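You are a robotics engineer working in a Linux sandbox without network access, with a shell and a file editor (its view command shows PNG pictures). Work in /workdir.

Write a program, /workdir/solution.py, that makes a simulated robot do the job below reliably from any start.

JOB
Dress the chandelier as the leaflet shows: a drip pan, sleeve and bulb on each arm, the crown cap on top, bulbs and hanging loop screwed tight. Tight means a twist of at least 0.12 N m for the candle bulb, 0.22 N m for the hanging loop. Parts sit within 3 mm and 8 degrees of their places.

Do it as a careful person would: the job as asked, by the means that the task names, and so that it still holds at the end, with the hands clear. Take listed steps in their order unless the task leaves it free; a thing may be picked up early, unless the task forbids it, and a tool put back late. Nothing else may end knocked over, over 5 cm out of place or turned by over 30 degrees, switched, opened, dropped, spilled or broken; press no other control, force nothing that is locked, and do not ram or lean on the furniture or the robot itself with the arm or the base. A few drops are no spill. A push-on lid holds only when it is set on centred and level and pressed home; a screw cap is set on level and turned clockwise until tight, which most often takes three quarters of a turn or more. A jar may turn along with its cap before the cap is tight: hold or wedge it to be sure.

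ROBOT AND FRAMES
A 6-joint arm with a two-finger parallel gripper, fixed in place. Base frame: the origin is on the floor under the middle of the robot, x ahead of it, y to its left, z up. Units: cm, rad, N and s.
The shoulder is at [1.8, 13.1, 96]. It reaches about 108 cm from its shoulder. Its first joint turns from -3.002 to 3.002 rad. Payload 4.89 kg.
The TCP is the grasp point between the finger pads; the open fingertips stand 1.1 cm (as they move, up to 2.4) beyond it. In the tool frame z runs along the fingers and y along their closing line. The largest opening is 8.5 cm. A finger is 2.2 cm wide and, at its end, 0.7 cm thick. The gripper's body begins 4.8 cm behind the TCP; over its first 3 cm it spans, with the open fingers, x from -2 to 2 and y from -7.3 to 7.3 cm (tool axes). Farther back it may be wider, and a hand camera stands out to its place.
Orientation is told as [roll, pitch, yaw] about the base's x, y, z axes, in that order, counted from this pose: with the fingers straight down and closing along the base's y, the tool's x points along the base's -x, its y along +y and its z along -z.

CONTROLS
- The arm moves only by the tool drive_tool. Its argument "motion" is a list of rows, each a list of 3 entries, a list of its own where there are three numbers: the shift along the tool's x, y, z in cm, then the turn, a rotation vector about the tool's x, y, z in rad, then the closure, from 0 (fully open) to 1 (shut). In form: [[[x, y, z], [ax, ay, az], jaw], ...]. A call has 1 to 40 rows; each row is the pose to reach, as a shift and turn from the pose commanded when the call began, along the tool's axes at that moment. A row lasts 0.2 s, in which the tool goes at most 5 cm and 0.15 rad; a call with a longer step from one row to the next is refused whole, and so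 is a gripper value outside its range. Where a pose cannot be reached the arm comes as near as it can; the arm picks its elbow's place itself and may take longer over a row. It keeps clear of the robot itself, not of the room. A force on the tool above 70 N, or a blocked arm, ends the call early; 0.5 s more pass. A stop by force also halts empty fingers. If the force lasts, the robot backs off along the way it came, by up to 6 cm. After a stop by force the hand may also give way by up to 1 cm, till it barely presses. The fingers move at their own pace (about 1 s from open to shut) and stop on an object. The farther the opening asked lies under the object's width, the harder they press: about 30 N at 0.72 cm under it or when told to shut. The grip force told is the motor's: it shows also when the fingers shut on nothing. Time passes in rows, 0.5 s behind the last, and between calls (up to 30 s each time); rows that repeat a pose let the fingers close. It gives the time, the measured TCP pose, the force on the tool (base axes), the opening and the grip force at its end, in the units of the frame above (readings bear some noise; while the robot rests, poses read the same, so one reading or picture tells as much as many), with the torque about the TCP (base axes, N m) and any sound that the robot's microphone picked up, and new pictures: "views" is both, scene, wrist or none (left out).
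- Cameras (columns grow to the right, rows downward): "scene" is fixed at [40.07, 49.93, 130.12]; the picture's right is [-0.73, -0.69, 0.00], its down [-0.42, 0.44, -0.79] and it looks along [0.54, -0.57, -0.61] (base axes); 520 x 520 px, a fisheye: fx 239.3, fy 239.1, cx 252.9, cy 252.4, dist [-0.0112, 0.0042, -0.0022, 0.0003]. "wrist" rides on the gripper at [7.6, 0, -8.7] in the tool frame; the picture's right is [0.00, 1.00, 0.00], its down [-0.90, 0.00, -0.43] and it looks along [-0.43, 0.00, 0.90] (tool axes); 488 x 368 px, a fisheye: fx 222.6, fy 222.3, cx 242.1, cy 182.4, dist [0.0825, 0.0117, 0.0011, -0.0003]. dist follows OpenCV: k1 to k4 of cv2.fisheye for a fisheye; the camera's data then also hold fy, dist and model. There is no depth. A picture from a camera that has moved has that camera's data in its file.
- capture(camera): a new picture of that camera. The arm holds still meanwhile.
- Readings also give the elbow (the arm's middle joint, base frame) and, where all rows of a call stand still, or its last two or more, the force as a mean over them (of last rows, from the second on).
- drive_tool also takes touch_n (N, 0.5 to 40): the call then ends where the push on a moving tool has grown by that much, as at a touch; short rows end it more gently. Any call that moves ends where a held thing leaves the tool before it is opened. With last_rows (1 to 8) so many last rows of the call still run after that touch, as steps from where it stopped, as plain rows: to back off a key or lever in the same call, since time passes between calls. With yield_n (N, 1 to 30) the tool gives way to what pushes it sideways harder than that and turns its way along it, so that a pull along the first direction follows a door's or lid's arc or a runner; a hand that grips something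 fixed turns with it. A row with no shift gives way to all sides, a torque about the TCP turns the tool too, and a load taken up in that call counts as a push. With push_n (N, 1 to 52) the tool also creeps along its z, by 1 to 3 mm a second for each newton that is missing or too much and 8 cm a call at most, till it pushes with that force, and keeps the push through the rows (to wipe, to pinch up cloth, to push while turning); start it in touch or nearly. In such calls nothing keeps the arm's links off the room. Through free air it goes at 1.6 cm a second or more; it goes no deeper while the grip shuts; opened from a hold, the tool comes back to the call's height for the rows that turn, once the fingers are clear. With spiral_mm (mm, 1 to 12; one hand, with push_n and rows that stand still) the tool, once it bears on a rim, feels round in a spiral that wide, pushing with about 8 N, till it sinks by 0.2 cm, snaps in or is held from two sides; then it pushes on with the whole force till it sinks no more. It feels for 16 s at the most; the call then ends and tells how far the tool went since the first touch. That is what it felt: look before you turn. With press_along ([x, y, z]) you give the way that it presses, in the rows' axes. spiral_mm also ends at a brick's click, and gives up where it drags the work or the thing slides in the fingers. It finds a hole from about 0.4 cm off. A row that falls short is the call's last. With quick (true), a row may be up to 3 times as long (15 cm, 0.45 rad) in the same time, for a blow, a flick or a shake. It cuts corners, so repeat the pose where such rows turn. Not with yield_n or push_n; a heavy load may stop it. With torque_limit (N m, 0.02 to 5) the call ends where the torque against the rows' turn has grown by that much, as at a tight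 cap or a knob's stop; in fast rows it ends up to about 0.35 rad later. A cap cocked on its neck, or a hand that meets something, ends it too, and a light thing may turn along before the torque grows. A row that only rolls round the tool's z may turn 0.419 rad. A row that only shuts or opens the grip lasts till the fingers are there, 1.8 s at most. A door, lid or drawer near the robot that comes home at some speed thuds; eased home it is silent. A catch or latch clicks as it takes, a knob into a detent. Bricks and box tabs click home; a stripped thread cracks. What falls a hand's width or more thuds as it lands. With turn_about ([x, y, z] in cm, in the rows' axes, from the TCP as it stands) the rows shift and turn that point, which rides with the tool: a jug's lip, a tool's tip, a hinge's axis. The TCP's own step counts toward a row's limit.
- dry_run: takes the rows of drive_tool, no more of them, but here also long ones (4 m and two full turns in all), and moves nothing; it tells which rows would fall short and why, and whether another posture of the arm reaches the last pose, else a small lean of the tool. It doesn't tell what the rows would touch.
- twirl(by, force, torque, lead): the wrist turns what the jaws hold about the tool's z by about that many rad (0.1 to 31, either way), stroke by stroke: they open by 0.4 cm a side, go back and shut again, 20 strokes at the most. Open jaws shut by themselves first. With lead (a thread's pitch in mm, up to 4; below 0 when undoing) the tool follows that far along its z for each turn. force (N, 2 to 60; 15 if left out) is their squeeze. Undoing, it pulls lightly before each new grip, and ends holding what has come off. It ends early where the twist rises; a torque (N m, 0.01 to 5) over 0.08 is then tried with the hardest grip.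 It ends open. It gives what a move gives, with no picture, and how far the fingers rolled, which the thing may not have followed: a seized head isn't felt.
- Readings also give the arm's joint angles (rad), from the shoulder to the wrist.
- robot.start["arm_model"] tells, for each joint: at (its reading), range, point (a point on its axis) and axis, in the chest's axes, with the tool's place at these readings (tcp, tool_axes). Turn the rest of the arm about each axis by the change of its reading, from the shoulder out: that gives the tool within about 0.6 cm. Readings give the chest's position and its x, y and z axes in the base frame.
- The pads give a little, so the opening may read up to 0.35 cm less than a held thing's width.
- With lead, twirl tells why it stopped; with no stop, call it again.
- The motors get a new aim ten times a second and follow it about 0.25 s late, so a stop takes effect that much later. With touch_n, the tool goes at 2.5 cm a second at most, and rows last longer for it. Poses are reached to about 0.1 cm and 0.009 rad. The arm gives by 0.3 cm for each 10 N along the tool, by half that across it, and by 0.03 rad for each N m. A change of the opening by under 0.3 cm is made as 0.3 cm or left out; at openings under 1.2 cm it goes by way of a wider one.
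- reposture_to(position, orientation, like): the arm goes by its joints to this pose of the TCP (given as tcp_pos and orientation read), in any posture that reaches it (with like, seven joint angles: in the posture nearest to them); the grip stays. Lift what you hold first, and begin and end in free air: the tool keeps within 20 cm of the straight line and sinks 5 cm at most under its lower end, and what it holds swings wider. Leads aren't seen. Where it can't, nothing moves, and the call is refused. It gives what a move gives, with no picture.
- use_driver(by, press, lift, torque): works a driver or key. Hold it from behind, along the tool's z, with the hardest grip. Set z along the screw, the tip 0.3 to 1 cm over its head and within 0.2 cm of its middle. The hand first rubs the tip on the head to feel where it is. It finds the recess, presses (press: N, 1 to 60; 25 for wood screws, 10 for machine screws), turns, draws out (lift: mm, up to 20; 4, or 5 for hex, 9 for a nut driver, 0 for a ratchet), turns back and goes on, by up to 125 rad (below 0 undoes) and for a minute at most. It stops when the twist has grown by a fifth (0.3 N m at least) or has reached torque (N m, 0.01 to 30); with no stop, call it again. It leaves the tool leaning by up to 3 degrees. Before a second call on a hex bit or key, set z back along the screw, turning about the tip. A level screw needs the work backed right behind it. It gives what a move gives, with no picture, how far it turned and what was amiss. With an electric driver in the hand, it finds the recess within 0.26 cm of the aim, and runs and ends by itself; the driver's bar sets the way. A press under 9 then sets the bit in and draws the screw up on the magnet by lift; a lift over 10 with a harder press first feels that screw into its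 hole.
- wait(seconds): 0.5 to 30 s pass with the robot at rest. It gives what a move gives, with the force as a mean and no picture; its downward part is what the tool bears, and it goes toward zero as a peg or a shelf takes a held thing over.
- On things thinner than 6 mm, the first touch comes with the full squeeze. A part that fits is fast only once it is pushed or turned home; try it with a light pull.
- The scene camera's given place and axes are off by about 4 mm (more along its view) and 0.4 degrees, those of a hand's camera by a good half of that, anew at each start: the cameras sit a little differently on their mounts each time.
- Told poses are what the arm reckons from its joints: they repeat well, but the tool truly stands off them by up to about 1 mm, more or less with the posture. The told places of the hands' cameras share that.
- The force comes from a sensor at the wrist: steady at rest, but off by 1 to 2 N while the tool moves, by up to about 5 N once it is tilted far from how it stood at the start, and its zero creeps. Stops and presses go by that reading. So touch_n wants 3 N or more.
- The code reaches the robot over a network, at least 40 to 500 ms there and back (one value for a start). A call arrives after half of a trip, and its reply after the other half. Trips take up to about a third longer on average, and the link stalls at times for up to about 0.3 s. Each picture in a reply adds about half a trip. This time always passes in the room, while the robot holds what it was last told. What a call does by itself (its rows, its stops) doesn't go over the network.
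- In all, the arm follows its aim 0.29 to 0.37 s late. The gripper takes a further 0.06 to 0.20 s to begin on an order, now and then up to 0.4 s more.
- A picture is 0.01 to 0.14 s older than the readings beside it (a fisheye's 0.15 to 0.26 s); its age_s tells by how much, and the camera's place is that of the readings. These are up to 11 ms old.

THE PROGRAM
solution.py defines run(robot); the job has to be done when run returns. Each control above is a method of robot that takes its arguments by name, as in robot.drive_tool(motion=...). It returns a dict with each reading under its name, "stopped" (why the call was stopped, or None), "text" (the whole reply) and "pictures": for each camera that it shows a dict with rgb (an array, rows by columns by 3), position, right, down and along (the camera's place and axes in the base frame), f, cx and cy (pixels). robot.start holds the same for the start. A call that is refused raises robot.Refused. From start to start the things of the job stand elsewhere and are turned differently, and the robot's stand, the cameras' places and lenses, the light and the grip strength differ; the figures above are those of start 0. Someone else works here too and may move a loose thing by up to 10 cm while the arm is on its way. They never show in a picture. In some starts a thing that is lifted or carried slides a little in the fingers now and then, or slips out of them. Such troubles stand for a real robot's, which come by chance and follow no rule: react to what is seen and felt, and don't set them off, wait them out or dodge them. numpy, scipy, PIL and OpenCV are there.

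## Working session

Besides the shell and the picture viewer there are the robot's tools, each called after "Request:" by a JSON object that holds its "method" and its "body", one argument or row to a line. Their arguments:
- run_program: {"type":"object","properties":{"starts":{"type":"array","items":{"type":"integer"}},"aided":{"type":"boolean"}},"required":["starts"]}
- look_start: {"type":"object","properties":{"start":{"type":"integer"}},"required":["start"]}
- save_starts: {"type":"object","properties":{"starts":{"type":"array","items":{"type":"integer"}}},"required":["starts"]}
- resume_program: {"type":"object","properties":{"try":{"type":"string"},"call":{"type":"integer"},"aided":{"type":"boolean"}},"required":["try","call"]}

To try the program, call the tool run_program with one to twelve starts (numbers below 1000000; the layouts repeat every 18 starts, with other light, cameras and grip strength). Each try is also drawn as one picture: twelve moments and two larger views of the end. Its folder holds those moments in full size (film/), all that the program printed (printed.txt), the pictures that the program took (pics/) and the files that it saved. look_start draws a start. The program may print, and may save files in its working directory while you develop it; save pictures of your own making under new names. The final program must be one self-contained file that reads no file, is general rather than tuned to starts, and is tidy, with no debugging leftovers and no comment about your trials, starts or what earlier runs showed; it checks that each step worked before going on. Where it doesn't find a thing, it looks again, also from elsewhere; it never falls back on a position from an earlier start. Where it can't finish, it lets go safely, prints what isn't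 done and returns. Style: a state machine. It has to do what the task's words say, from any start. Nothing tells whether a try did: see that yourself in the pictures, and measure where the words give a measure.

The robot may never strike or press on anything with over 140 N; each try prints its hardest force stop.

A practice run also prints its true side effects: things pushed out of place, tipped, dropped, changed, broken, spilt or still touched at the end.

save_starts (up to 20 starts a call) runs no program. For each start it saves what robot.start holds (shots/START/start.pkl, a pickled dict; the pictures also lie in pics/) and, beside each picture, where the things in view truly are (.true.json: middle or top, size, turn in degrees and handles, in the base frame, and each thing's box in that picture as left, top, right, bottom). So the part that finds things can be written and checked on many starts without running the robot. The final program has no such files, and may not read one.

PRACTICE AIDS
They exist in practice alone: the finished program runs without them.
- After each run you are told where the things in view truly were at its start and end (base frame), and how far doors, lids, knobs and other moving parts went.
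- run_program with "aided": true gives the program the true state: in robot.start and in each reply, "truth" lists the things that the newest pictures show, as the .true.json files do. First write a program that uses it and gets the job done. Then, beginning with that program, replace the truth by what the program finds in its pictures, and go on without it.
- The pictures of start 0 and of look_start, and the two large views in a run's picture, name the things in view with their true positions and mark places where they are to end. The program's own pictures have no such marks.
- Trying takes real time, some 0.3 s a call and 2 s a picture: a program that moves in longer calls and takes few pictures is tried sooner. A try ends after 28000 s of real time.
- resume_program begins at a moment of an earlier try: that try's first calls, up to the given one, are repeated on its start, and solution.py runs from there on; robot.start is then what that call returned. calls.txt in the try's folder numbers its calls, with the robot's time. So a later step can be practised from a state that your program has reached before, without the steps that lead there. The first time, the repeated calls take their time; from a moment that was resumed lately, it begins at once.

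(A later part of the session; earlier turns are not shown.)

```bash
cd /workdir/dev; cat src/55_plan.py
```

```text
# ---------------------------------------------------------------- planning

class Space:
    """How far arm, hand and load (spheres in the tool frame) stay clear of everything; and ways through it all."""
    TIGHT, SAFE, FREE, ROOMY = .2, .45, 1.4, 2.

    def __init__(self, kinematics, world, *without):
        self.kinematics, self.world = kinematics, world
        self.spheres = world.spheres(*without)
        self.tree, self.radii = cKDTree(self.spheres[:, :3]), np.append(self.spheres[:, 3], 0)
        self.floor = TABLE if world.table else TABLE + 28

    def to_walls(self, points):
        """The distance to the wall behind the table and to what stands beside it."""
        if not self.world.table:
            return np.full(points.shape[:-1], np.inf)
        x, y, z = np.moveaxis((points - self.world.table.p) @ self.world.table.R, -1, 0)
        return np.minimum(self.world.half[1] - y, np.maximum(self.world.half[0] - abs(x), z - 16))

    def to_things(self, points, reach):
        distance, index = self.tree.query(points, 3, distance_upper_bound=reach + 2 * self.ROOMY)
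        return (distance - self.radii[index]).min(-1)

    def clearance(self, poses, opening, load=None):
        """One figure for each pose; below zero where something touches or the arm cannot reach."""
        q, slack = self.kinematics.solve(poses)
        result, points = np.full(len(q), -9.), np.vstack([corners(*box) for box in hand_boxes(opening)])
        reached = np.flatnonzero(slack > -.04)
        for batch in (reached[i:i + 200] for i in range(0, len(reached), 200)):
            (p, R), arm = self.kinematics.chain(q[batch])
            hand = points @ R.swapaxes(1, 2) + p[:, None]
            lowest = hand[..., 2].min(1)
            clear = [.6 + 60 * slack[batch], hand_gap(Pose(p, R), opening, self.spheres), self.to_walls(hand).min(1),
                     hand[:, points[:, 2] < -3, 2].min(1) - self.floor - .5,
                     (np.minimum.reduce([self.to_things(arm, 7.), self.to_walls(arm), arm[..., 2] - self.floor])
                      - Kinematics.RADII).min(1)]
            folded = np.linalg.norm(hand[:, -40:, None] - arm[:, None, Kinematics.NEAR_HAND], axis=3)
            clear.append(2 * (folded.min((1, 2)) - 5))
            if load is not None:
                held = load[:, :3] @ R.swapaxes(1, 2) + p[:, None]
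                gap = (self.to_things(held, 1.8) - load[:, 3]).min(1)
                clear.append(np.interp(gap, (-.12, 0, self.FREE, 3), (-1, self.SAFE, self.FREE, 3)))
                lowest = np.minimum(lowest, (held[..., 2] - load[:, 3]).min(1) + .4)
            # The fingertips and the load may come close to the table, but do not count as free there.
            clear.append(np.interp(lowest - self.floor, (0, .12, 4, 6), (-1, .8, self.FREE, self.ROOMY)))
            result[batch] = np.minimum.reduce(clear)
        return result.reshape(poses.p.shape[:-1])

    def way_out(self, pose, opening, load=None):
        """Poses that lead in straight legs from a tight place into the open, coming no closer to anything; or None."""
        back, steps = -pose.R[:, 2], np.append(np.arange(0, 6, .5), np.arange(6, 24))
        if load is not None:
            # A part may brush what it already rests against.
            room = self.to_things(pose.apply(load[:, :3]), 1.8)
            load = np.column_stack([load[:, :3], np.minimum(load[:, 3], room - .04)])
        need, lift = min(self.TIGHT, self.clearance(pose, opening, load) - .04), UP * (0. if load is None else .6)
        ways = unit(np.array([back, back + UP, UP] if load is None else [UP, back + UP, back]))
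        poses = pose.moved(lift + steps[:, None] * ways[:, None])
        clear = self.clearance(poses, opening, load)
        worst = np.minimum.accumulate(clear, 1)
        cost = (.04 * steps + .05 * np.arange(3)[:, None] - 2 * np.minimum(worst, .8) - clear
                - np.minimum(clear, 1).cumsum(1) / (1 + np.arange(len(steps))))
        cost[(worst < max(need, min(worst[0, 0] - .1, self.SAFE))) | (clear < self.FREE) | (steps < 5)] = np.inf
        if np.isfinite(cost).any():
            return [pose.moved(lift), poses.at(np.unravel_index(cost.argmin(), cost.shape))]
        return self.wriggle(pose, opening, load, min(need - .05, 0))

    def wriggle(self, pose, opening, load, need):
        """Climbs toward more room by small random steps, keeping the best paths; straightens the first to get out."""
        chance, paths, worst = self.world.chance, [[pose]], np.array([self.ROOMY])
        for count in range(90):
            parent = chance.integers(len(paths), size=250)
            ends, size = Pose.stack([path[-1] for path in paths]).at(parent), min(.3 + .02 * count, 1.)
            lever = ends.R[:, :, 2] * chance.choice([0, 0, 12, 24], (250, 1))
            swings = turn(chance.normal(size=(250, 3)) * .02 * size * (count > 3 or load is None))
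            shifts = unit(chance.normal((0, 0, .3), 1, (250, 3))) * min(size, .8) * chance.choice([.3, 1], (250, 1))
            poses = Pose(ends.p - lever + shifts, swings) * Pose(lever, ends.R)
            clear, away = self.clearance(poses, opening, load), np.linalg.norm(poses.p - pose.p, axis=1)
            worst = np.minimum(worst[parent], clear)
            score = clear + worst + .1 * away + .03 * poses.p[:, 2] + chance.normal(0, .05, 250)
            best = [i for i in np.argsort(-score)[:25] if clear[i] >= need]
            if not best:
                return None
            paths, worst = [paths[parent[i]] + [poses.at(i)] for i in best], worst[best]
            if clear[best[0]] >= self.FREE + .2 and away[best[0]] >= 5:
                return self.straightened(paths[0], opening, load)[1:]
        return None

    def straightened(self, path, opening, load):
        """The path without the corners that can be cut at no loss of room."""
        clear, kept = self.clearance(Pose.stack(path), opening, load), [0]

        def roomy(i, k):
            cut = Pose.stack([path[i].blend(path[k], (n - i) / (k - i)) for n in range(i, k)])
            return (self.clearance(cut, opening, load) >= np.minimum(clear[i:k], .9) - .05).all()
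        while kept[-1] < len(path) - 1:
            last = kept[-1]
            kept.append(next((k for k in range(len(path) - 1, last + 1, -2) if roomy(last, k)), last + 1))
        return [path[i] for i in kept]

    def eased(self, path, opening, thing):
        """A tight path bent to leave most room, above all round a part that a touch may upset, and in slow steps."""
        chance, poses = self.world.chance, Pose.stack(path[:1] + along(path, .25, .02))
        part = np.vstack([thing.spheres, np.insert(thing.pose.apply(thing.shape.pieces[0][1]), 3, 0, axis=1)])
        places, spare = np.arange(len(poses.p)), .45 if thing.shape is SLEEVE and thing.symmetric else .25
        freedom = np.minimum(np.minimum(places, places[::-1]) / 3, 1)

        def pinch(ways):
            row = Pose(ways.p.reshape(-1, 3), ways.R.reshape(-1, 3, 3))
            room = np.minimum(self.clearance(row, opening), hand_gap(row, opening, part) - spare)
            return np.exp(-room / .08).reshape(ways.p.shape[:-1])
        now = pinch(poses)
        if now.max() < .2:
            return path
        for size in np.geomspace(.25, .04, 80):
            middles = chance.choice(places, (20, 1), p=now / now.sum()) + chance.normal(0, 2, (20, 1))
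            bumps = np.exp(-((places - middles) / chance.uniform(2, 8, (20, 1))) ** 2) * freedom
            shifts, swings = bumps[..., None] * chance.normal(0, size, (2, 20, 1, 3))
            bent = Pose(poses.p + shifts, turn(swings.reshape(-1, 3) / 10).reshape(20, -1, 3, 3) @ poses.R)
            cost = np.where(np.linalg.norm(np.diff(bent.p, axis=1), axis=2).max(1)[:, None] < .4, pinch(bent), np.inf)
            best = cost.sum(1).argmin()
            if cost[best].sum() < now.sum():
                poses, now = bent.at(best), cost[best]
        return path[:1] + along([poses.at(i) for i in places], .15, .012)

    def leg(self, a, b):
        """Poses along the straight line between two sets of joint angles."""
        n = 2 + int(abs(b - a) @ (90, 90, 60, 30, 30, 12) / 1.5)
        return self.kinematics.chain(np.linspace(a, b, n))[0]

    def route(self, start, goal, opening, load=None):
        """Legs in joint space from one pose to another that keep well clear, as arrays of poses; or None.

        Where the straight way is barred, trees of detours grow upward from both ends until a leg joins them."""
        ends, chance = Pose.stack([start, goal]), self.world.chance
        trees, at_ends = [[[q]] for q in self.kinematics.solve(ends)[0]], self.clearance(ends, opening, load)

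        def free(poses):
            away = np.linalg.norm(poses.p - ends.p[:, None], axis=2)
            need = np.minimum((np.maximum(at_ends, 0)[:, None] - .15 + .08 * away).min(0), margin)
            over_table = load is None or self.world.on_table(poses.p, inset) | (away.min(0) < 12)
            low = poses.p[:, 2] < max(TABLE + 70, *ends.p[:, 2] + 10)
            return (self.clearance(poses, opening, load) >= need) & over_table & low | (away[0] < 1)

        def passable(one, other):
            poses = self.leg(one, other)
            return free(poses.at(np.s_[::6])).all() and free(poses).all()

        def highest(tree):
            heights = self.kinematics.chain(np.array([path[-1] for path in tree]))[0].p[:, 2]
            return [tree[i] for i in np.argsort(chance.normal(0, 4, len(tree)) - np.minimum(heights, TABLE + 36))[:9]]

        def branches(tree, end, first):
            if first:
                inward = unit((self.kinematics.origin - end.p) * (1, 1, 0))
                shifts = np.array([UP * up + inward * pull for up in (7, 14, 22, 32) for pull in (0, 8, 20)])
                paths = [tree[0] + [q] for q in self.kinematics.solve(end.moved(shifts))[0]]
            else:
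                paths = [path + [path[-1] + chance.normal((0, -.08, 0, 0, 0, 0), (.08, .08, .12, .2, .2, .4)) * size]
                         for size in chance.choice([.2, .5, 1, 2], 20) for path in highest(tree)]
            paths = itertools.compress(paths, free(self.kinematics.chain(np.array([path[-1] for path in paths]))[0]))
            return list(itertools.islice((path for path in paths if passable(*path[-2:])), 8))

        # Round by round, less room is asked for, and a load may pass nearer to the table's edge.
        rounds = np.linspace((self.FREE, 4), (.8, -4), 24) if at_ends[1] >= self.SAFE else ()
        for count, (margin, inset) in enumerate(rounds):
            pairs = sorted(itertools.product(*map(highest, trees)),
                           key=lambda pair: (abs(np.diff(pair[0] + pair[1][::-1], axis=0)) @ (3, 3, 2, 1, 1, .3)).sum())
            way, legs = next((out + back[::-1] for out, back in pairs if passable(out[-1], back[-1])), None), []
            while way:
                skip = next((k for k in range(len(way) - 1, 1, -1) if count > 1 and passable(way[0], way[k])), 1)
                legs, way = legs + [self.leg(way[0], way[skip])], way[skip:]
                if len(way) == 1:
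                    return legs
            for tree, end in zip(trees, (start, goal)):
                tree += branches(tree, end, count == 0)
        return None


# A pick has the tool's pose and opening, and the ways out from there with the hand empty and laden.
# A delivery has the tool's poses for looking, for hovering and for letting go.
Pick = namedtuple('Pick', 'cost thing part grip pitch pose opening empty laden', defaults=(None, None))
Delivery = namedtuple('Delivery', 'cost spot look hover release')


class Planner:
    """Chooses how parts are taken, where they go, and how the hand turns them."""
    AWKWARD = 4.5       # a part that costs more than this to fit is first set aside
    EASY = 1.5          # if setting it aside will cost no more than this, that can wait for its turn

    def __init__(self, kinematics, world):
        self.kinematics, self.world = kinematics, world

    def space(self, *without):
        return Space(self.kinematics, self.world, *without)

    def strain(self, poses, clearance):
        """The cost of a tight place, of an awkward posture, and of repeating a failure."""
        slack, rise = self.kinematics.solve(poses)[1].reshape(clearance.shape), poses.R[..., 2, 2]
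        cost = np.interp(clearance, (-.1, Space.TIGHT, .8), (7.8, 2.4, 0))
        cost += 4 * np.maximum(.2 - slack, 0) + .6 * (1 + rise) ** 2
        for failed in self.world.failed:
            near, aligned = np.linalg.norm(poses.p - failed.p, axis=-1) < 3, (poses.R * failed.R).sum((-1, -2)) > 2.75
            cost += 2 * (near & aligned)
        return np.where((clearance >= -.1) & (rise < .1), cost, np.inf)

    @staticmethod
    def grip_poses(thing, part, grip, ways):
        """Tool poses and their costs for rows of azimuth, pitch, roll, offset across the pads and depth in them."""
        azimuth, pitch, roll, offset, depth = ways.T
        frame = part * grip.frame
        R = frame.R @ hand_axes(*np.radians([azimuth, pitch, roll]))
        x, y, z = R[:, 2].T
        across = np.clip(offset - .5 * x, -.75, .75)
        below = abs(x) * PAD + x * across + abs(y) * (grip.width / 2 + 1.3) - y * grip.aside
        bite = np.minimum((frame.p[2] - TABLE - .17 - below) / np.maximum(-z, .01), depth)
        shift = np.column_stack([-across, 0 * x + grip.aside, bite - fingertip(grip.width)])
        poses = Pose(frame.p, R) * Pose(shift, np.eye(3))
        cost = (2 * abs(pitch - grip.best) / grip.most + 4 * abs(y) + abs(roll) / max(.7 * grip.skew, 1)
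                + 1.5 * abs(offset) + 1.2 - bite)
        sound = ((bite > .25) & (z < -.3) & (abs(y) < (.15 if thing.shape is LOOP else .55)) & (depth < 1.21)
                 & (abs(pitch) >= grip.least) & (abs(pitch) <= grip.most) & (abs(roll) <= grip.skew))
        sound &= hand_gap(poses, grip.width + .3, thing.spheres) > -.05
        return poses.at(sound), cost[sound] + (not grip.firm), ways[sound]

    def picks(self, thing, grips, rounds):
        """Ways to close the fingers on a part without touching anything else, the best first.

        A grid of grips is refined in some rounds by scattering new ones round those with most room."""
        space, chance, found = self.space(thing), self.world.chance, []
        either_end = thing.shape is SLEEVE and thing.pose.R[2, 2] < .7
        parts = [thing.pose, reversed_pose(SLEEVE, thing.pose)] if either_end else [thing.pose]
        grid = np.array(list(itertools.product(range(0, 360, 10), range(-150, 151, 10), [0], [0], [1.2])), float)

        def room(poses, width, gap):
            own = hand_gap(poses, width + gap, thing.spheres) + .15
            return np.minimum(space.clearance(poses, width + gap), np.where(own > .25, own + .25, own))

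        for part, grip in itertools.product(parts, grips):
            poses, cost, ways = self.grip_poses(thing, part, grip, grid)
            for spread in np.geomspace(1, .06, rounds if len(ways) else 0):
                ways = ways[np.argsort(.4 / rounds * cost - np.minimum(room(poses, grip.width, .7), .8))]
                distinct = np.sort(np.unique(ways[:, :2] // (15, 45), axis=0, return_index=True)[1])
                best = ways[distinct[:int(3 + 57 * spread)]]
                scatter = chance.normal(size=(900 // len(best), *best.shape)) * (10, 10, .6 * grip.skew, .5, .5)
                poses, cost, ways = self.grip_poses(thing, part, grip, np.vstack([best, *(best + scatter * spread)]))
            for gap in (1.8, 1.1, .7)[:3 if len(ways) else 0]:
                total = cost + self.strain(poses, room(poses, grip.width, gap)) + .3 / gap
                found += [Pick(total[i], thing, part, grip, ways[i, 1], poses.at(i), grip.width + gap)
                          for i in np.flatnonzero(np.isfinite(total))]
        return sorted(found, key=lambda pick: pick.cost)

    def with_ways(self, pick, goal):
        """The pick with its ways out, dearer where the part brushes something; None if it cannot get to the goal."""
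        space, load = self.space(pick.thing), placed(pick.pose.inverse(), pick.thing.spheres)
        empty = self.space().way_out(pick.pose, pick.opening)
        laden = empty and space.way_out(pick.pose, pick.grip.width, load)
        if not laden or not space.route(laden[-1], goal, pick.grip.width, load):
            return None
        path = np.array([pose.apply(load[:, :3]) for pose in along([pick.pose] + laden, .3, .03)])
        brushes = ((space.to_things(path, 1.8) - load[:, 3]).min(1) < .1).sum()
        return pick._replace(cost=pick.cost + brushes * (.1 if pick.grip.firm else .3), empty=empty, laden=laden)

    def deliveries(self, thing, held, width):
        """Ways to put a part, held in this pose in the tool frame, on a post; the best first."""
        space, mount, found = self.space(thing), MOUNTS[thing.shape], []
        load = placed(held, thing.shape.spheres)
        turns = Pose(np.zeros((36, 3)), turn(np.outer(np.arange(36) * np.pi / 18, UP))) * held.inverse()
        ahead = unit(np.cross(turns.R[:, :, 1], UP))
        heights = np.append(mount.rest + np.arange(3) * .5, np.linspace(mount.rest, mount.entry + .8, 4)[1:])
        levels = range(3 if thing.shape is PAN else 1)      # a pan may be let go a little above its seat
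        for spot in self.world.posts(thing.shape):
            poses = turns.moved(spot + heights[:, None, None] * UP)
            clear = np.minimum(space.clearance(poses, width + 1.6), space.clearance(poses, width) + .6)
            release = np.array([self.strain(poses.at(i), clear[i:].min(0)) + .2 * i for i in levels])
            looks = poses.at(-1).moved(np.array([3.5, 1.5, 0])[:, None, None] * ahead + 1.8 * UP)
            look = self.strain(looks, space.clearance(looks, width, load) - .6) + np.array([0, .5, 1])[:, None]
            q = self.kinematics.solve(Pose.stack([poses.at(0), looks.at(0)]))[0].reshape(2, -1, 6)
            cost = np.where(abs(q[0] - q[1]).max(1) < 1.5, release.min(0) + look.min(0), np.inf)
            found += [Delivery(cost[i], spot, looks.at((look[:, i].argmin(), i)), poses.at((-1, i)),
                               poses.at((release[:, i].argmin(), i))) for i in np.flatnonzero(np.isfinite(cost))]
        return sorted(found, key=lambda delivery: delivery.cost)

    @staticmethod
    def laying(thing, held, width):
        """The part as it is to be let go on the table, and the point of it that meets the table; or None.

        A part that lay upside down is stood on edge, so far over that it falls the right way up. Any other goes down
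        as it lay, or tilted as far as it takes to keep the hand's body off the table."""
        tool, swings = thing.pose * held.inverse(), np.radians(sorted(range(-90, 91), key=abs))
        tilted = hand_axes(0, swings) if thing.upturned else tool.R @ turn(np.outer(swings, (0, 1, 0)))
        hand, load = np.vstack([corners(*box) for box in hand_boxes(width + 1.6)]), placed(held, thing.shape.spheres)
        body, lowest = hand[:, 2] < -3, (tilted[:, 2] @ load[:, :3].T - load[:, 3]).min(1)
        spare = tilted[:, 2] @ hand.T - lowest[:, None] - 1.1 * body
        if thing.upturned:
            enough = (tilted @ held.R)[:, 2, 2] > math.cos(TOPPLES[thing.shape])
        else:
            enough = spare[:, body].min(1) > 0
        if not enough.any():
            return None
        part = Thing(thing.shape, Pose(tool.p, tilted[enough.argmax()]) * held)
        return part, np.append(part.middle[:2], part.lowest + min(spare[enough.argmax()].min(), 0))

    def set_downs(self, thing, held, width):
        """Ways to lay a held part on a free place of the table, turned so that it is easy to take again."""
        space, table, grip, found = self.space(thing), self.world.table, thing.grips[0], []
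        laying = self.laying(thing, held, width)
        if not laying:
            return []
        part, foot = laying
        spots = table.apply(np.array(list(itertools.product(range(-48, 49, 3), range(-24, 25, 3), [0.]))))
        room = cKDTree(space.spheres[:, :2]).query(spots[:, :2])[0]
        reach, inside, carried = (np.linalg.norm((spots - point)[:, :2], axis=1)
                                  for point in (self.kinematics.origin, self.world.chandelier.pose.p, thing.middle))
        bad = (np.maximum(12 - room, 0) / 2 + np.maximum(abs(reach - 64) - 10, 0) / 8 + np.maximum(24 - inside, 0) / 3
               + carried / 100)
        pitch = math.radians(grip.best if part.pose.R[2, 2] > .7 else max(grip.best, 45))
        for count, i in enumerate(np.argsort(bad)[:48]):
            if count >= 12 and any(delivery.cost < bad[i] + 1 for delivery in found):
                break
            laid = part.pose.moved(spots[i] - foot)
            parts = Pose.stack([laid.turned(turn(UP * yaw), spots[i]) for yaw in np.arange(18) * np.pi / 9])
            x, y, _ = ((.1 * heading(self.kinematics.outward(spots[i])) - UP) @ parts.R).T
            again = parts * Pose(grip.frame.p, hand_axes(np.arctan2(y, x), pitch)) * station(-1.4)
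            poses = parts * held.inverse()
            down, above, later = (self.strain(p, space.clearance(p.moved(UP * .3), width + 1.6))
                                  for p in (poses, poses.moved(6 * UP), again))
            cost = bad[i] + down + above + np.minimum(later, 5)
            found += [Delivery(cost[k], spots[i], *(poses.at(k).moved(UP * z) for z in (6, 1, 0)))
                      for k in np.flatnonzero(np.isfinite(cost))]
        return sorted(found, key=lambda delivery: delivery.cost)

    def fetch(self, thing, aside=False, grips=None):
        """The best pick from which a part can go straight onto the chandelier, or be set aside; else None."""
        if thing.shape in TOPPLES and thing.leaning and not aside:
            return None
        best, limit = None, np.inf if aside else self.AWKWARD
        grips = grips or [grip for grip in thing.grips if grip.firm or aside]
        for rounds, enough in ((0, 3), (8, 5), (24, 0))[:3 if aside else 2]:
            tried = []
            for pick in self.picks(thing, grips, rounds):
                if pick.cost >= limit - .2:
                    break
                alike = [np.dot(pick.pose.gap(pose), (.3, 1)) < .15 or abs(pick.pitch - pitch) < 5
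                         for grip, pose, pitch in tried if grip is pick.grip]
                if len(alike) > 9 // len(grips) + 1 or any(alike):
                    continue
                held = pick.pose.inverse() * pick.part
                ends = (self.set_downs if aside else self.deliveries)(thing, held, pick.grip.width)
                cost = pick.cost + (ends[0].cost * (not aside) if ends else np.inf)
                whole = cost < limit and self.with_ways(pick._replace(cost=cost), ends[0].look)
                tried.append((pick.grip, pick.pose, np.nan if aside or cost < limit and not whole else pick.pitch))
                if whole and whole.cost < limit:
                    best, limit = whole, whole.cost
            if best and best.cost < enough:
                break
        return best

    def blockers(self, thing):
        """The loose parts that stand in the way of the best grip on this one."""
        world = copy.copy(self.world)
        world.loose = [thing]
        pick = Planner(self.kinematics, world).fetch(thing, aside=True)
        if not pick:
            return []
        poses = Pose.stack(along([pick.pose] + pick.empty, .5, .05))
        arm = self.kinematics.chain(self.kinematics.solve(poses)[0])[1]
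        arm = np.column_stack([arm.reshape(-1, 3), np.tile(Kinematics.RADII, len(arm))])
        return [t for t in self.world.loose if t is not thing
                and min(hand_gap(poses, pick.opening, t.spheres).min(), touching(arm, t.spheres)) < .7]

    def shoves(self, thing):
        """Free ways over the table to where a part can be taken, the surest first, as paths for the end of a sleeve.

        The sleeve leads a pan by its dish, and pushes any other part from behind; a bulb goes best sideways."""
        world, space, start = copy.copy(self.world), self.space(thing), thing.middle * (1, 1, 0) + UP * TABLE
        shifts = [distance * heading(angle) for distance in range(6, 25, 3) for angle in np.arange(24) * np.pi / 12]
        for shift in sorted(shifts, key=lambda v: np.linalg.norm(v) + abs(v @ thing.pose.R[:, 2])):
            way, steps = unit(shift), np.arange(round(np.linalg.norm(shift)) + 2)
            moved = Thing(thing.shape, thing.pose.moved(shift))
            swept = thing.spheres[:, :3] + steps[2:, None, None] * way
            if not world.on_table(moved.middle, 7) or (space.to_things(swept, 1.8) < thing.spheres[:, 3]).any():
                continue
            world.loose = [moved if t is thing else t for t in self.world.loose]
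            if any(pick.cost < 4.5 for pick in Planner(self.kinematics, world).picks(moved, thing.grips, 0)):
                behind = np.insert(start + UP - np.arange(0, 9, .25)[:, None] * way, 3, 2.2, axis=1)
                back = next(i / 4 for i, end in enumerate(behind) if touching(end[None], thing.spheres) > 0)
                yield start + UP * .45 + (steps - back * (thing.shape is not PAN))[:, None] * way

    def pull(self, thing, points, sleeve, held):
        """Poses that bring the end of a held sleeve down at a part and lead it along these points; or None."""
        space, chance, load = self.space(thing, sleeve), self.world.chance, placed(held, SLEEVE.spheres)
        parts = hand_axes(*chance.uniform((-np.pi, -1, -1), (np.pi, 1, 1), (6000, 3)).T) * (1, -1, -1)
        paths, worst, steepest = [[]] * len(parts), np.full(len(parts), Space.FREE), .72 if thing.shape is PAN else .85
        for count, point in enumerate([points[0]] * 9 + list(points)):
            slope = np.hypot(parts[:, 0, 2], parts[:, 1, 2])
            # A slanting sleeve pushes with the low side of its rim.
            ends = point + 1.26 * slope[:, None] * UP - parts[:, :, 2] * (1, 1, 0) * (thing.shape is not PAN)
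            poses = Pose(ends, parts) * held.inverse()
            clear = np.where(slope < steepest, space.clearance(poses, HOOKS[0].width, load), -9)
            if clear.max() < min(count - 6, 0) * .6:
                return None
            worst = np.minimum(worst, clear) if count > 8 else worst
            best = np.argsort(-clear - 2 * worst + chance.normal(0, .03, len(clear)))[:60]
            paths = [paths[i] + [poses.at(i)] * (count > 8) for i in best] * 15
            parts = turn(chance.normal(0, .03 if count > 5 else .1, (len(paths), 3))) @ np.tile(parts[best], (15, 1, 1))
            parts[:60], worst = poses.R[best] @ held.R, np.tile(worst[best], 15)
        way = worst[0] > 0 and self.space(sleeve).way_out(paths[0][0], HOOKS[0].width, load)
        return way[::-1] + paths[0] if way else None

    def tow(self, thing):
        """For a part that is out of reach: the pick of a sleeve to move it with, if any, and the path of its end."""
        sleeves, shoves = [t for t in self.world.loose if t.shape is SLEEVE and t is not thing], None
        for hook in HOOKS:
            pick = next(filter(None, (self.fetch(sleeve, True, [hook]) for sleeve in sleeves)), None)
            shoves = list(itertools.islice(self.shoves(thing), 8)) if pick and shoves is None else shoves
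            for points in shoves if pick else ():
                if self.pull(thing, points, pick.thing, pick.pose.inverse() * pick.part):
                    return pick, points
        return None, None

    def arc(self, thing):
        """The best clockwise arc for turning a part on its post: tool poses a notch apart, about zero; or None."""
        space, thread, arcs = self.space(thing), THREADS[thing.shape], []
        azimuths = self.kinematics.outward(thing.pose.p) + np.pi - np.arange(2 * NOTCHES) * 2 * np.pi / NOTCHES
        for tilt in np.radians(thread.tilts):
            R = hand_axes(azimuths, tilt)
            poses = Pose(thing.pose.p + UP * (thread.height + 1.25) - (fingertip(thread.width) - 1.25) * R[:, :, 2], R)
            q, slack = self.kinematics.solve(poses)
            clear = space.clearance(poses.moved(np.array([.6, -.9])[:, None, None] * UP), thread.clearing).min(0)
            free = (clear > .5) & (slack > .03)
            breaks = np.flatnonzero(~free[1:] | ~free[:-1] | (abs(np.diff(q, axis=0)).max(1) > .2)) + 1
            run = max(np.split(np.arange(len(free)), breaks), key=len)
            if len(run) > NOTCHES * (.55 if thing.shape is LOOP else .08):
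                arcs.append((.55 * NOTCHES / len(run) + 2 * tilt, poses.at(run).moved(-thing.pose.p)))
        return min(arcs, key=lambda arc: arc[0])[1] if arcs else None

    def cornered(self, thing):
        """Whether a part will be hard to take once its turn has come and it is the last of its kind."""
        world = copy.copy(self.world)
        world.fitted = list(world.fitted)
        for shape in ORDER[len(world.fitted):ORDER.index(thing.shape) + ORDER.count(thing.shape) - 1]:
            spot = min(world.posts(shape), key=lambda p: np.linalg.norm(p - thing.middle))
            world.fitted.append(Thing(shape, UPRIGHT.moved(spot + UP * MOUNTS[shape].home)))
        world.loose = [t for t in world.loose if t is thing or ORDER.index(t.shape) > ORDER.index(thing.shape)]
        later = Planner(self.kinematics, world)
        if later.fetch(thing):
            return False
        pick = later.fetch(thing, aside=True)
        return not pick or pick.cost > self.EASY
```

```bash
cd /workdir/dev; cat src/50_world.py; cat src/20_hand.py
```

```text
# ---------------------------------------------------------------- what is where

class Thing:
    """A shape in its place."""

    def __init__(self, shape, pose):
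        self.shape, self.pose = shape, pose
        self.slack = shape in THREADS       # it still has to be screwed tight
        self.studied = False                # it has been measured from several sides

    @property
    def spheres(self):
        return placed(self.pose, self.shape.spheres)

    @property
    def middle(self):
        return self.spheres[:, :3].mean(0)

    @property
    def lowest(self):
        return (self.spheres[:, 2] - self.spheres[:, 3]).min()

    @property
    def upturned(self):
        return self.shape in TOPPLES and self.pose.R[2, 2] < 0

    @property
    def symmetric(self):
        """It looks the same from all sides."""
        return abs(self.pose.R[2, 2]) > .9 and self.shape is not LOOP

    @property
    def grips(self):
        return STRADDLES if self.shape is LOOP and self.pose.R[2, 2] > .8 else GRIPS[self.shape]

    @property
    def leaning(self):
        """It rests in none of its usual ways."""
        tilts = np.arccos(np.clip([pose.R[2, 2] for pose in [self.pose, UPRIGHT] + self.shape.rests], -1, 1))
        return abs(tilts[1:] - tilts[0]).min() > .13


def reversed_pose(shape, pose):
    """The pose of a sleeve or bulb that is turned end for end."""
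    return pose * upside_down(10.3 if shape is BULB else 7.2)


def wrong_way_round(shape, found, view, mask):
    """Whether a fit is of a bulb that matches better when turned end for end; from afar its two ends look alike."""
    def match(pose):
        return np.mean([fit(BULB, pose, [view], [mask], (.3, .3, .3, .04, .04, .04), spans=(8, 6) + SPANS,
                            contrast=contrast).match for contrast in (None, ANY_CONTRAST)])
    if shape is not BULB or found.seen < .25:
        return False
    return match(reversed_pose(BULB, found.pose)) > max(match(found.pose), .3) + .035


def touching(a, b):
    """How far two sets of spheres stay apart; below zero where they overlap."""
    return (np.linalg.norm(a[:, None, :3] - b[:, :3], axis=2) - a[:, None, 3] - b[:, 3]).min()


def largest_patch(cells, grain):
    """The largest connected patch of marked cells, without what is thinner than grain; all cells if there is none."""
    cells = cv2.morphologyEx(np.uint8(cells), cv2.MORPH_OPEN, np.ones((grain, grain)))
    count, labels, stats, _ = cv2.connectedComponentsWithStats(cells)
    return labels == (1 + stats[1:, 4].argmax() if count > 1 else 0)


class World:
    """The table, the chandelier, the furnishings and the parts, as last seen."""
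    # What is searched for: the shape, its way of resting, the height looked at, the turns tried, and the least score.
    SEARCHES = [(BULB, 0, 1.75, 15, .35), (PAN, 0, 1.1, 1, .25), (CAP, 0, 1., 1, .25),
                (SLEEVE, 0, 5., 1, .2), (SLEEVE, 1, 1.3, 12, .3), (LOOP, 0, 1., 24, .3), (LOOP, 1, 2.6, 16, .35)]

    def __init__(self):
        self.chandelier = self.table = self.half = None
        self.furnishings, self.loose, self.fitted = [], [], []
        self.failed = []        # tool poses in which taking or putting on a part went wrong
        self.chance = np.random.default_rng(0)

    def failures(self, thing):
        return sum(np.linalg.norm(pose.p - thing.middle) < 6 for pose in self.failed)

    def things(self, *without):
        return [t for t in [self.chandelier] + self.furnishings + self.fitted + self.loose if t and t not in without]

    def spheres(self, *without):
        return np.vstack([t.spheres for t in self.things(*without)] + [np.zeros((0, 4))])

    def posts(self, shape):
        """The points on the table under the posts that still lack a part of this shape."""
        spots = [SOCKET_RADIUS * heading(i * np.pi / 2) for i in range(4)] if ORDER.count(shape) > 1 else [np.zeros(3)]
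        return [p for p in self.chandelier.pose.apply(np.array(spots))
                if not any(t.shape is shape and np.linalg.norm((t.pose.p - p)[:2]) < 3 for t in self.fitted)]

    def post_under(self, thing):
        """The point under the post on which a loose part stands upright; None if it stands on none."""
        foot = thing.pose.p - UP * MOUNTS[thing.shape].rest
        spots = [spot for spot in self.posts(thing.shape) if np.linalg.norm(spot - foot) < 1.1]
        return spots[0] if spots and thing.pose.R[2, 2] > .98 else None

    def put_on(self, thing, spot, R):
        """Notes that a part now rests on the post over this point, turned about like these axes."""
        self.loose.remove(thing)
        self.fitted.append(thing)
        thing.pose = Pose(spot + UP * MOUNTS[thing.shape].rest, axes(UP, R[:, 0]))

    def masks(self, views, things):
        """For each view the pixels that these things leave clear; the chandelier's flat foot hides nothing."""
        spheres = np.vstack([t.spheres[t.spheres[:, 2] > TABLE + .6] if t is self.chandelier else t.spheres
                             for t in things])
        return [view.clear_of(spheres) for view in views]

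    def sight(self, view, target, *without):
        """The pixels of a view in which nothing stands before the target, given as spheres."""
        spheres = self.spheres(*without)
        distances, to_target = (np.linalg.norm(s[:, :3] - view.camera.p, axis=1) for s in (spheres, target))
        spheres = spheres[(distances < to_target.mean()) & (spheres[:, 2] > target[:, 2].min())]
        apart = (np.linalg.norm(spheres[:, None, :3] - target[:, :3], axis=2) - target[:, 3]).min(1) > .5
        return view.clear_of(spheres[apart])

    def on_table(self, points, margin=0.):
        return (abs((points - self.table.p) @ self.table.R)[..., :2] + margin < self.half).all(-1)

    def ground(self, point):
        """The height of the highest thing that may bear a part at this place."""
        x, y, _ = abs(self.chandelier.pose.inverse().apply(point))
        tops = [t.shape.pieces[0][1][:, 2].max() for t in self.furnishings
                if t.shape is not LEAFLET and (abs(t.pose.inverse().apply(point))[:2] < (15, 4)).all()]
        return TABLE + max(tops + [.75 * (x + y < 9.9)])

    def find_chandelier(self, views):
        plan = Plan(views, [v.free for v in views], (-60, -110), (120, 110), .5)
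        yaws = np.radians(np.arange(0, 90, 2))
        fits = [fit(CHANDELIER, pose, views) for pose in plan.search(SOCKETS, UPRIGHT, 13, yaws, .3, 4)]
        fits = [f for f in fits if f.match > .4 and f.seen > 1]
        if fits:
            self.chandelier = Thing(CHANDELIER, max(fits, key=lambda f: f.match).pose)
        return bool(fits)

    def find_furnishings(self, views):
        """The table's edges, the two wooden racks and the leaflet."""
        centre, self.furnishings = self.chandelier.pose.p, []
        masks = self.masks(views, [self.chandelier] + self.fitted)
        plan = Plan(views, masks, centre - 85, centre + 85, .5)
        top = plan.grid[largest_patch(plan.layer(TABLE, 'table') > .4, 5)]
        middle, size, angle = cv2.minAreaRect(np.float32(top[:, :2]))
        back = heading(math.radians(angle + 90 * (size[0] > size[1])))
        self.table = Pose(np.array([*middle, TABLE]), axes(UP, np.cross(back, UP) * np.sign(back[:2] @ middle)))
        self.half = np.array([max(size), min(size)]) / 2
        for pose in plan.search(BLOCK, UPRIGHT, 2, np.radians(np.arange(0, 180, 5)), .42, 4, self.on_table):
            fits = {shape: fit(shape, pose, views, masks, spans=(6, 4, 3, 2, 1, 1)) for shape in (BLOCK, BOARD)}
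            shape, found = max(fits.items(), key=lambda item: item[1].match)
            if found.match > .5 and all(t.shape is not shape for t in self.furnishings):
                self.furnishings.append(Thing(shape, found.pose))
        masks = self.masks(views, [self.chandelier] + self.fitted + self.furnishings)
        plan = Plan(views, masks, centre - 85, centre + 85, .5)
        yaws = bearing(self.table.R[:, 0]) + np.radians(np.arange(-60, 61, 3))
        fits = [fit(LEAFLET, pose, views, masks, (3, 3, .005, 1e-4, 1e-4, 1), spans=(12, 8, 6, 4, 3, 2, 1, 1))
                for pose in plan.search(LEAFLET, UPRIGHT, 0, yaws, .4, 3, lambda p: self.on_table(p, 12), 'other')]
        self.furnishings += [Thing(LEAFLET, f.pose) for f in sorted(fits, key=lambda f: -f.match)[:1]]

    @staticmethod
    def measure(shape, pose, views, masks, spans=SPANS):
        """Fits a resting part, either way up; one that rests on something else may be at any height."""
        thing = Thing(shape, pose)
        contrast = ANY_CONTRAST if pose.p[2] > TABLE + 7 else ON_WOOD if thing.lowest > TABLE + .9 else None
        rise, lean = (.2, .06) if thing.leaning else (.1, .01) if thing.lowest > TABLE + .3 else (.005, 1e-4)
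        spread = (1, 1, rise, lean, lean, 1e-4 if thing.symmetric else 1)
        fits = [fit(shape, pose, views, masks, spread, spans=spans, contrast=contrast)]
        if shape in TOPPLES and not thing.leaning:
            flipped = pose * shape.rests[1]
            fits.append(fit(shape, flipped, views, masks, spread, spans=(8, 6) + spans, contrast=contrast))
        fits = [f._replace(match=f.match - .1 * Thing(shape, f.pose).upturned) for f in fits]
        return max(fits, key=lambda f: f.match - .3 * abs(Thing(shape, f.pose).lowest - thing.lowest))

    @staticmethod
    def measure_freely(shape, starts, views, masks):
        """The best fit, at any slant, from some rough starts."""
        def loosely(start, spans):
            contrast = ANY_CONTRAST if start.p[2] > TABLE + 7 else None
            found = fit(shape, start, views, masks, (1, 1, 1, .4, .4, .4), spans=spans, contrast=contrast)
            return found._replace(match=found.match - .1 - (Thing(shape, found.pose).lowest < TABLE - .35))
        rough = sorted((loosely(start, (8, 5, 4, 3, 2)) for start in starts), key=lambda f: f.match)[-3:]
        return max((loosely(found.pose, (2, 1.5, 1, 1)) for found in rough), key=lambda f: f.match)

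    def measure_leaning(self, shape, pose, views, masks):
        """Fits a part that may have come to rest on something."""
        middle, sides = Thing(shape, pose).middle, [pose] + [pose * shape.rests[-1]] * (shape in TOPPLES)
        starts = [side.turned(turn(slant * heading(i * np.pi / 2)), middle).moved(UP * rise)
                  for side in sides for slant, rise, i in [(0, .7, 0), (0, 2.6, 0)] + [(.45, 1., i) for i in range(4)]]
        return self.measure_freely(shape, starts, views, masks)

    def measure_askew(self, thing, views):
        """Fits a part that may hang askew on the top of its post."""
        shape, top = thing.shape, np.append(thing.pose.p[:2], TABLE + MOUNTS[thing.shape].entry - .1)
        masks = [self.sight(view, placed(UPRIGHT.moved(top), shape.spheres), thing) for view in views]
        starts = [Pose(top, turn(.33 * heading(i * np.pi / 3)) @ turn(UP * k * np.pi / 6))
                  for i in range(6) for k in range(6 if shape is LOOP else 1)]
        return self.measure_freely(shape, starts, views, masks)

    def measure_nearby(self, thing, view):
        """Fits a resting part in a close picture; if it has rolled or been nudged, its surroundings are searched."""
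        shape, masks = thing.shape, [self.sight(view, thing.spheres, thing)]
        found = self.measure(shape, thing.pose, [view], masks)
        if found.match > .65:
            return found
        others, yaws = self.spheres(thing), (0,) if thing.symmetric else (-.35, 0, .35)
        starts = [thing.pose.turned(turn(UP * yaw), thing.middle).moved((x, y, 0))
                  for x, y, yaw in itertools.product(np.arange(-2, 3), np.arange(-2, 3), yaws)]
        fits = [self.measure(shape, start, [view], masks, spans=(8, 6) + SPANS) for start in starts]
        fits = [f for f in fits if f.match > max(.6, found.match + .15) and f.seen > .5
                and touching(placed(f.pose, shape.spheres), others) > -.8]
        return max([found] + fits, key=lambda f: f.match)

    def measure_on_post(self, thing, views, highest=0.):
        """Fits a part that is on its post, where it may have turned, or sit higher than thought, up to this height."""
        shape, fits = thing.shape, []
        spread = (.08, .08, .2, .02, .02, .2 if shape is LOOP else 1e-4)
        yaws = np.arange(8 if shape is LOOP else 1) * np.pi / 8
        for rise, yaw in itertools.product(np.arange(0, max(highest - thing.pose.p[2], .1), .5), yaws):
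            pose = thing.pose.turned(turn(UP * yaw), thing.pose.p).moved(UP * rise)
            masks = [self.sight(view, placed(pose, shape.spheres), thing) for view in views]
            found = [fit(shape, pose, views, masks, spread, contrast=contrast) for contrast in (None, ANY_CONTRAST)]
            fits += [(f.match - .08 * (rise > 0) - .08 * (yaw > 0) - (f.seen < .3), f) for f in found]
        return max(fits, key=lambda f: f[0])[1]

    def find_parts(self, views, leaning):
        """Looks for the parts that are not yet fitted, also for leaning ones if so told; tells whether it found all.

        A part that stays missing keeps its last place, to be kept clear of and looked at from close by."""
        tall = [self.chandelier] + self.fitted + [t for t in self.furnishings if t.shape is LEAFLET]
        masks = self.masks(views, tall)
        reach = self.table.apply(corners((*-self.half, 0), (*self.half, 0)))
        plan, candidates = Plan(views, masks, reach.min(0) - 3, reach.max(0) + 3, .3), []
        before, self.loose, wanted = self.loose, [], list(ORDER)
        for thing in self.fitted:
            wanted.remove(thing.shape)
        for shape, rest, z, turns, floor in (s for s in self.SEARCHES if s[0] in wanted):
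            yaws = np.arange(turns) * (2 if shape is LOOP else 1) * np.pi / turns
            count = 24 if z > 3 else 12
            for pose in plan.search(shape, shape.rests[rest], z, yaws, floor, count, lambda p: self.on_table(p, -1)):
                starts = [pose] + [reversed_pose(shape, pose)] * (shape is BULB)
                for start, lift in itertools.product(starts, {0., self.ground(Thing(shape, pose).middle) - TABLE}):
                    candidates.append((shape, self.measure(shape, start.moved(UP * lift), views, masks)))
        candidates += [(t.shape, self.measure(t.shape, t.pose, views, masks)) for t in before]

        def vacant(shape, found):
            return shape in wanted and touching(placed(found.pose, shape.spheres), self.spheres()) > -.8
        for threshold in (.72, .55):
            if threshold < .7:
                masks = self.masks(views, tall + self.loose)
                candidates = [(s, self.measure(s, f.pose, views, masks)) for s, f in candidates
                              if s in wanted and f.match > .15]
                doubtful = sorted((c for c in candidates if leaning and vacant(*c)), key=lambda c: -c[1].match)[:12]
                candidates += [(s, self.measure_leaning(s, f.pose, views, masks)) for s, f in doubtful]
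            for shape, found in sorted(candidates, key=lambda c: -c[1].match):
                if found.match > threshold and found.seen > .8 and vacant(shape, found):
                    self.loose.append(Thing(shape, found.pose))
                    wanted.remove(shape)
        self.loose += [t for t in before if t.shape in wanted
                       and not any(np.linalg.norm(t.middle - new.middle) < 2 for new in self.loose)]
        return not wanted
# ---------------------------------------------------------------- the hand

OPEN = 8.5
PAD = 1.1           # half the width of a finger pad


def fingertip(opening):
    """How far the fingertips stand beyond the TCP; the linkage pushes them out as it closes."""
    return math.sqrt(5.71 ** 2 - (opening / 2 - .54) ** 2) - 3.19


def hand_boxes(opening):
    """Boxes (n, 2, 3: low and high corner) that enclose the gripper and its camera, in the tool frame."""
    h, tip = opening / 2, fingertip(opening)
    wide = 6.4 + .12 * opening
    finger = [[(-PAD, h, tip - 1.6), (PAD, h + .8, tip)],
              [(-1.3, h, tip - 4.2), (1.3, h + 1.45, tip - 1.6)],
              [(-2, h, -4.8), (2, h + 3.2, tip - 4)],
              [(-1.45, h, -4.8), (1.45, (h + 3.2 + wide) / 2, -3.1)]]
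    mirrored = [[(a[0], -b[1], a[2]), (b[0], -a[1], b[2])] for a, b in finger]
    body = [[(-2, -h - 2.8, -9.9), (2, h + 2.8, -4.8)],
            [(-1.45, -wide, -9.9), (1.45, wide, -4.8)],
            [(-5.9, -2.2, -12.8), (3.3, 2.2, -6.4)],
            [(3.3, -1., -13.2), (7., 1., -10.5)],
            [(6.3, -1.6, -12.2), (10.2, 1.6, -8.2)]]
    return np.array(finger + mirrored + body)


def hand_gap(poses, opening, spheres):
    """How far the hand stays from some spheres in each of a row of poses, up to a few cm."""
    gap, boxes, middles = np.full(len(poses.p), 3.), hand_boxes(opening), poses.p - 4 * poses.R[:, :, 2]
    spheres = spheres[((spheres[:, :3] > middles.min(0) - 17) & (spheres[:, :3] < middles.max(0) + 17)).all(1)]
    local = np.float32(spheres[:, :3]) @ np.float32(poses.R) - np.float32(poses.p[:, None] @ poses.R)
    x, y, z = local[..., 0], local[..., 1], local[..., 2]
    pose, sphere = np.nonzero((abs(x - 2) < 11) & (abs(y) < 10.5) & (abs(z + 5.5) < 11))
    x, y, z = (abs(v[pose, sphere] - np.float32((low + high) / 2)[:, None]) - np.float32((high - low) / 2)[:, None]
               for v, (low, high) in zip((x, y, z), boxes.T))
    outside = np.sqrt(np.maximum(x, 0) ** 2 + np.maximum(y, 0) ** 2 + np.maximum(z, 0) ** 2)
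    np.minimum.at(gap, pose, (outside + np.minimum(np.maximum(np.maximum(x, y), z), 0)).min(0) - spheres[sphere, 3])
    return gap
```

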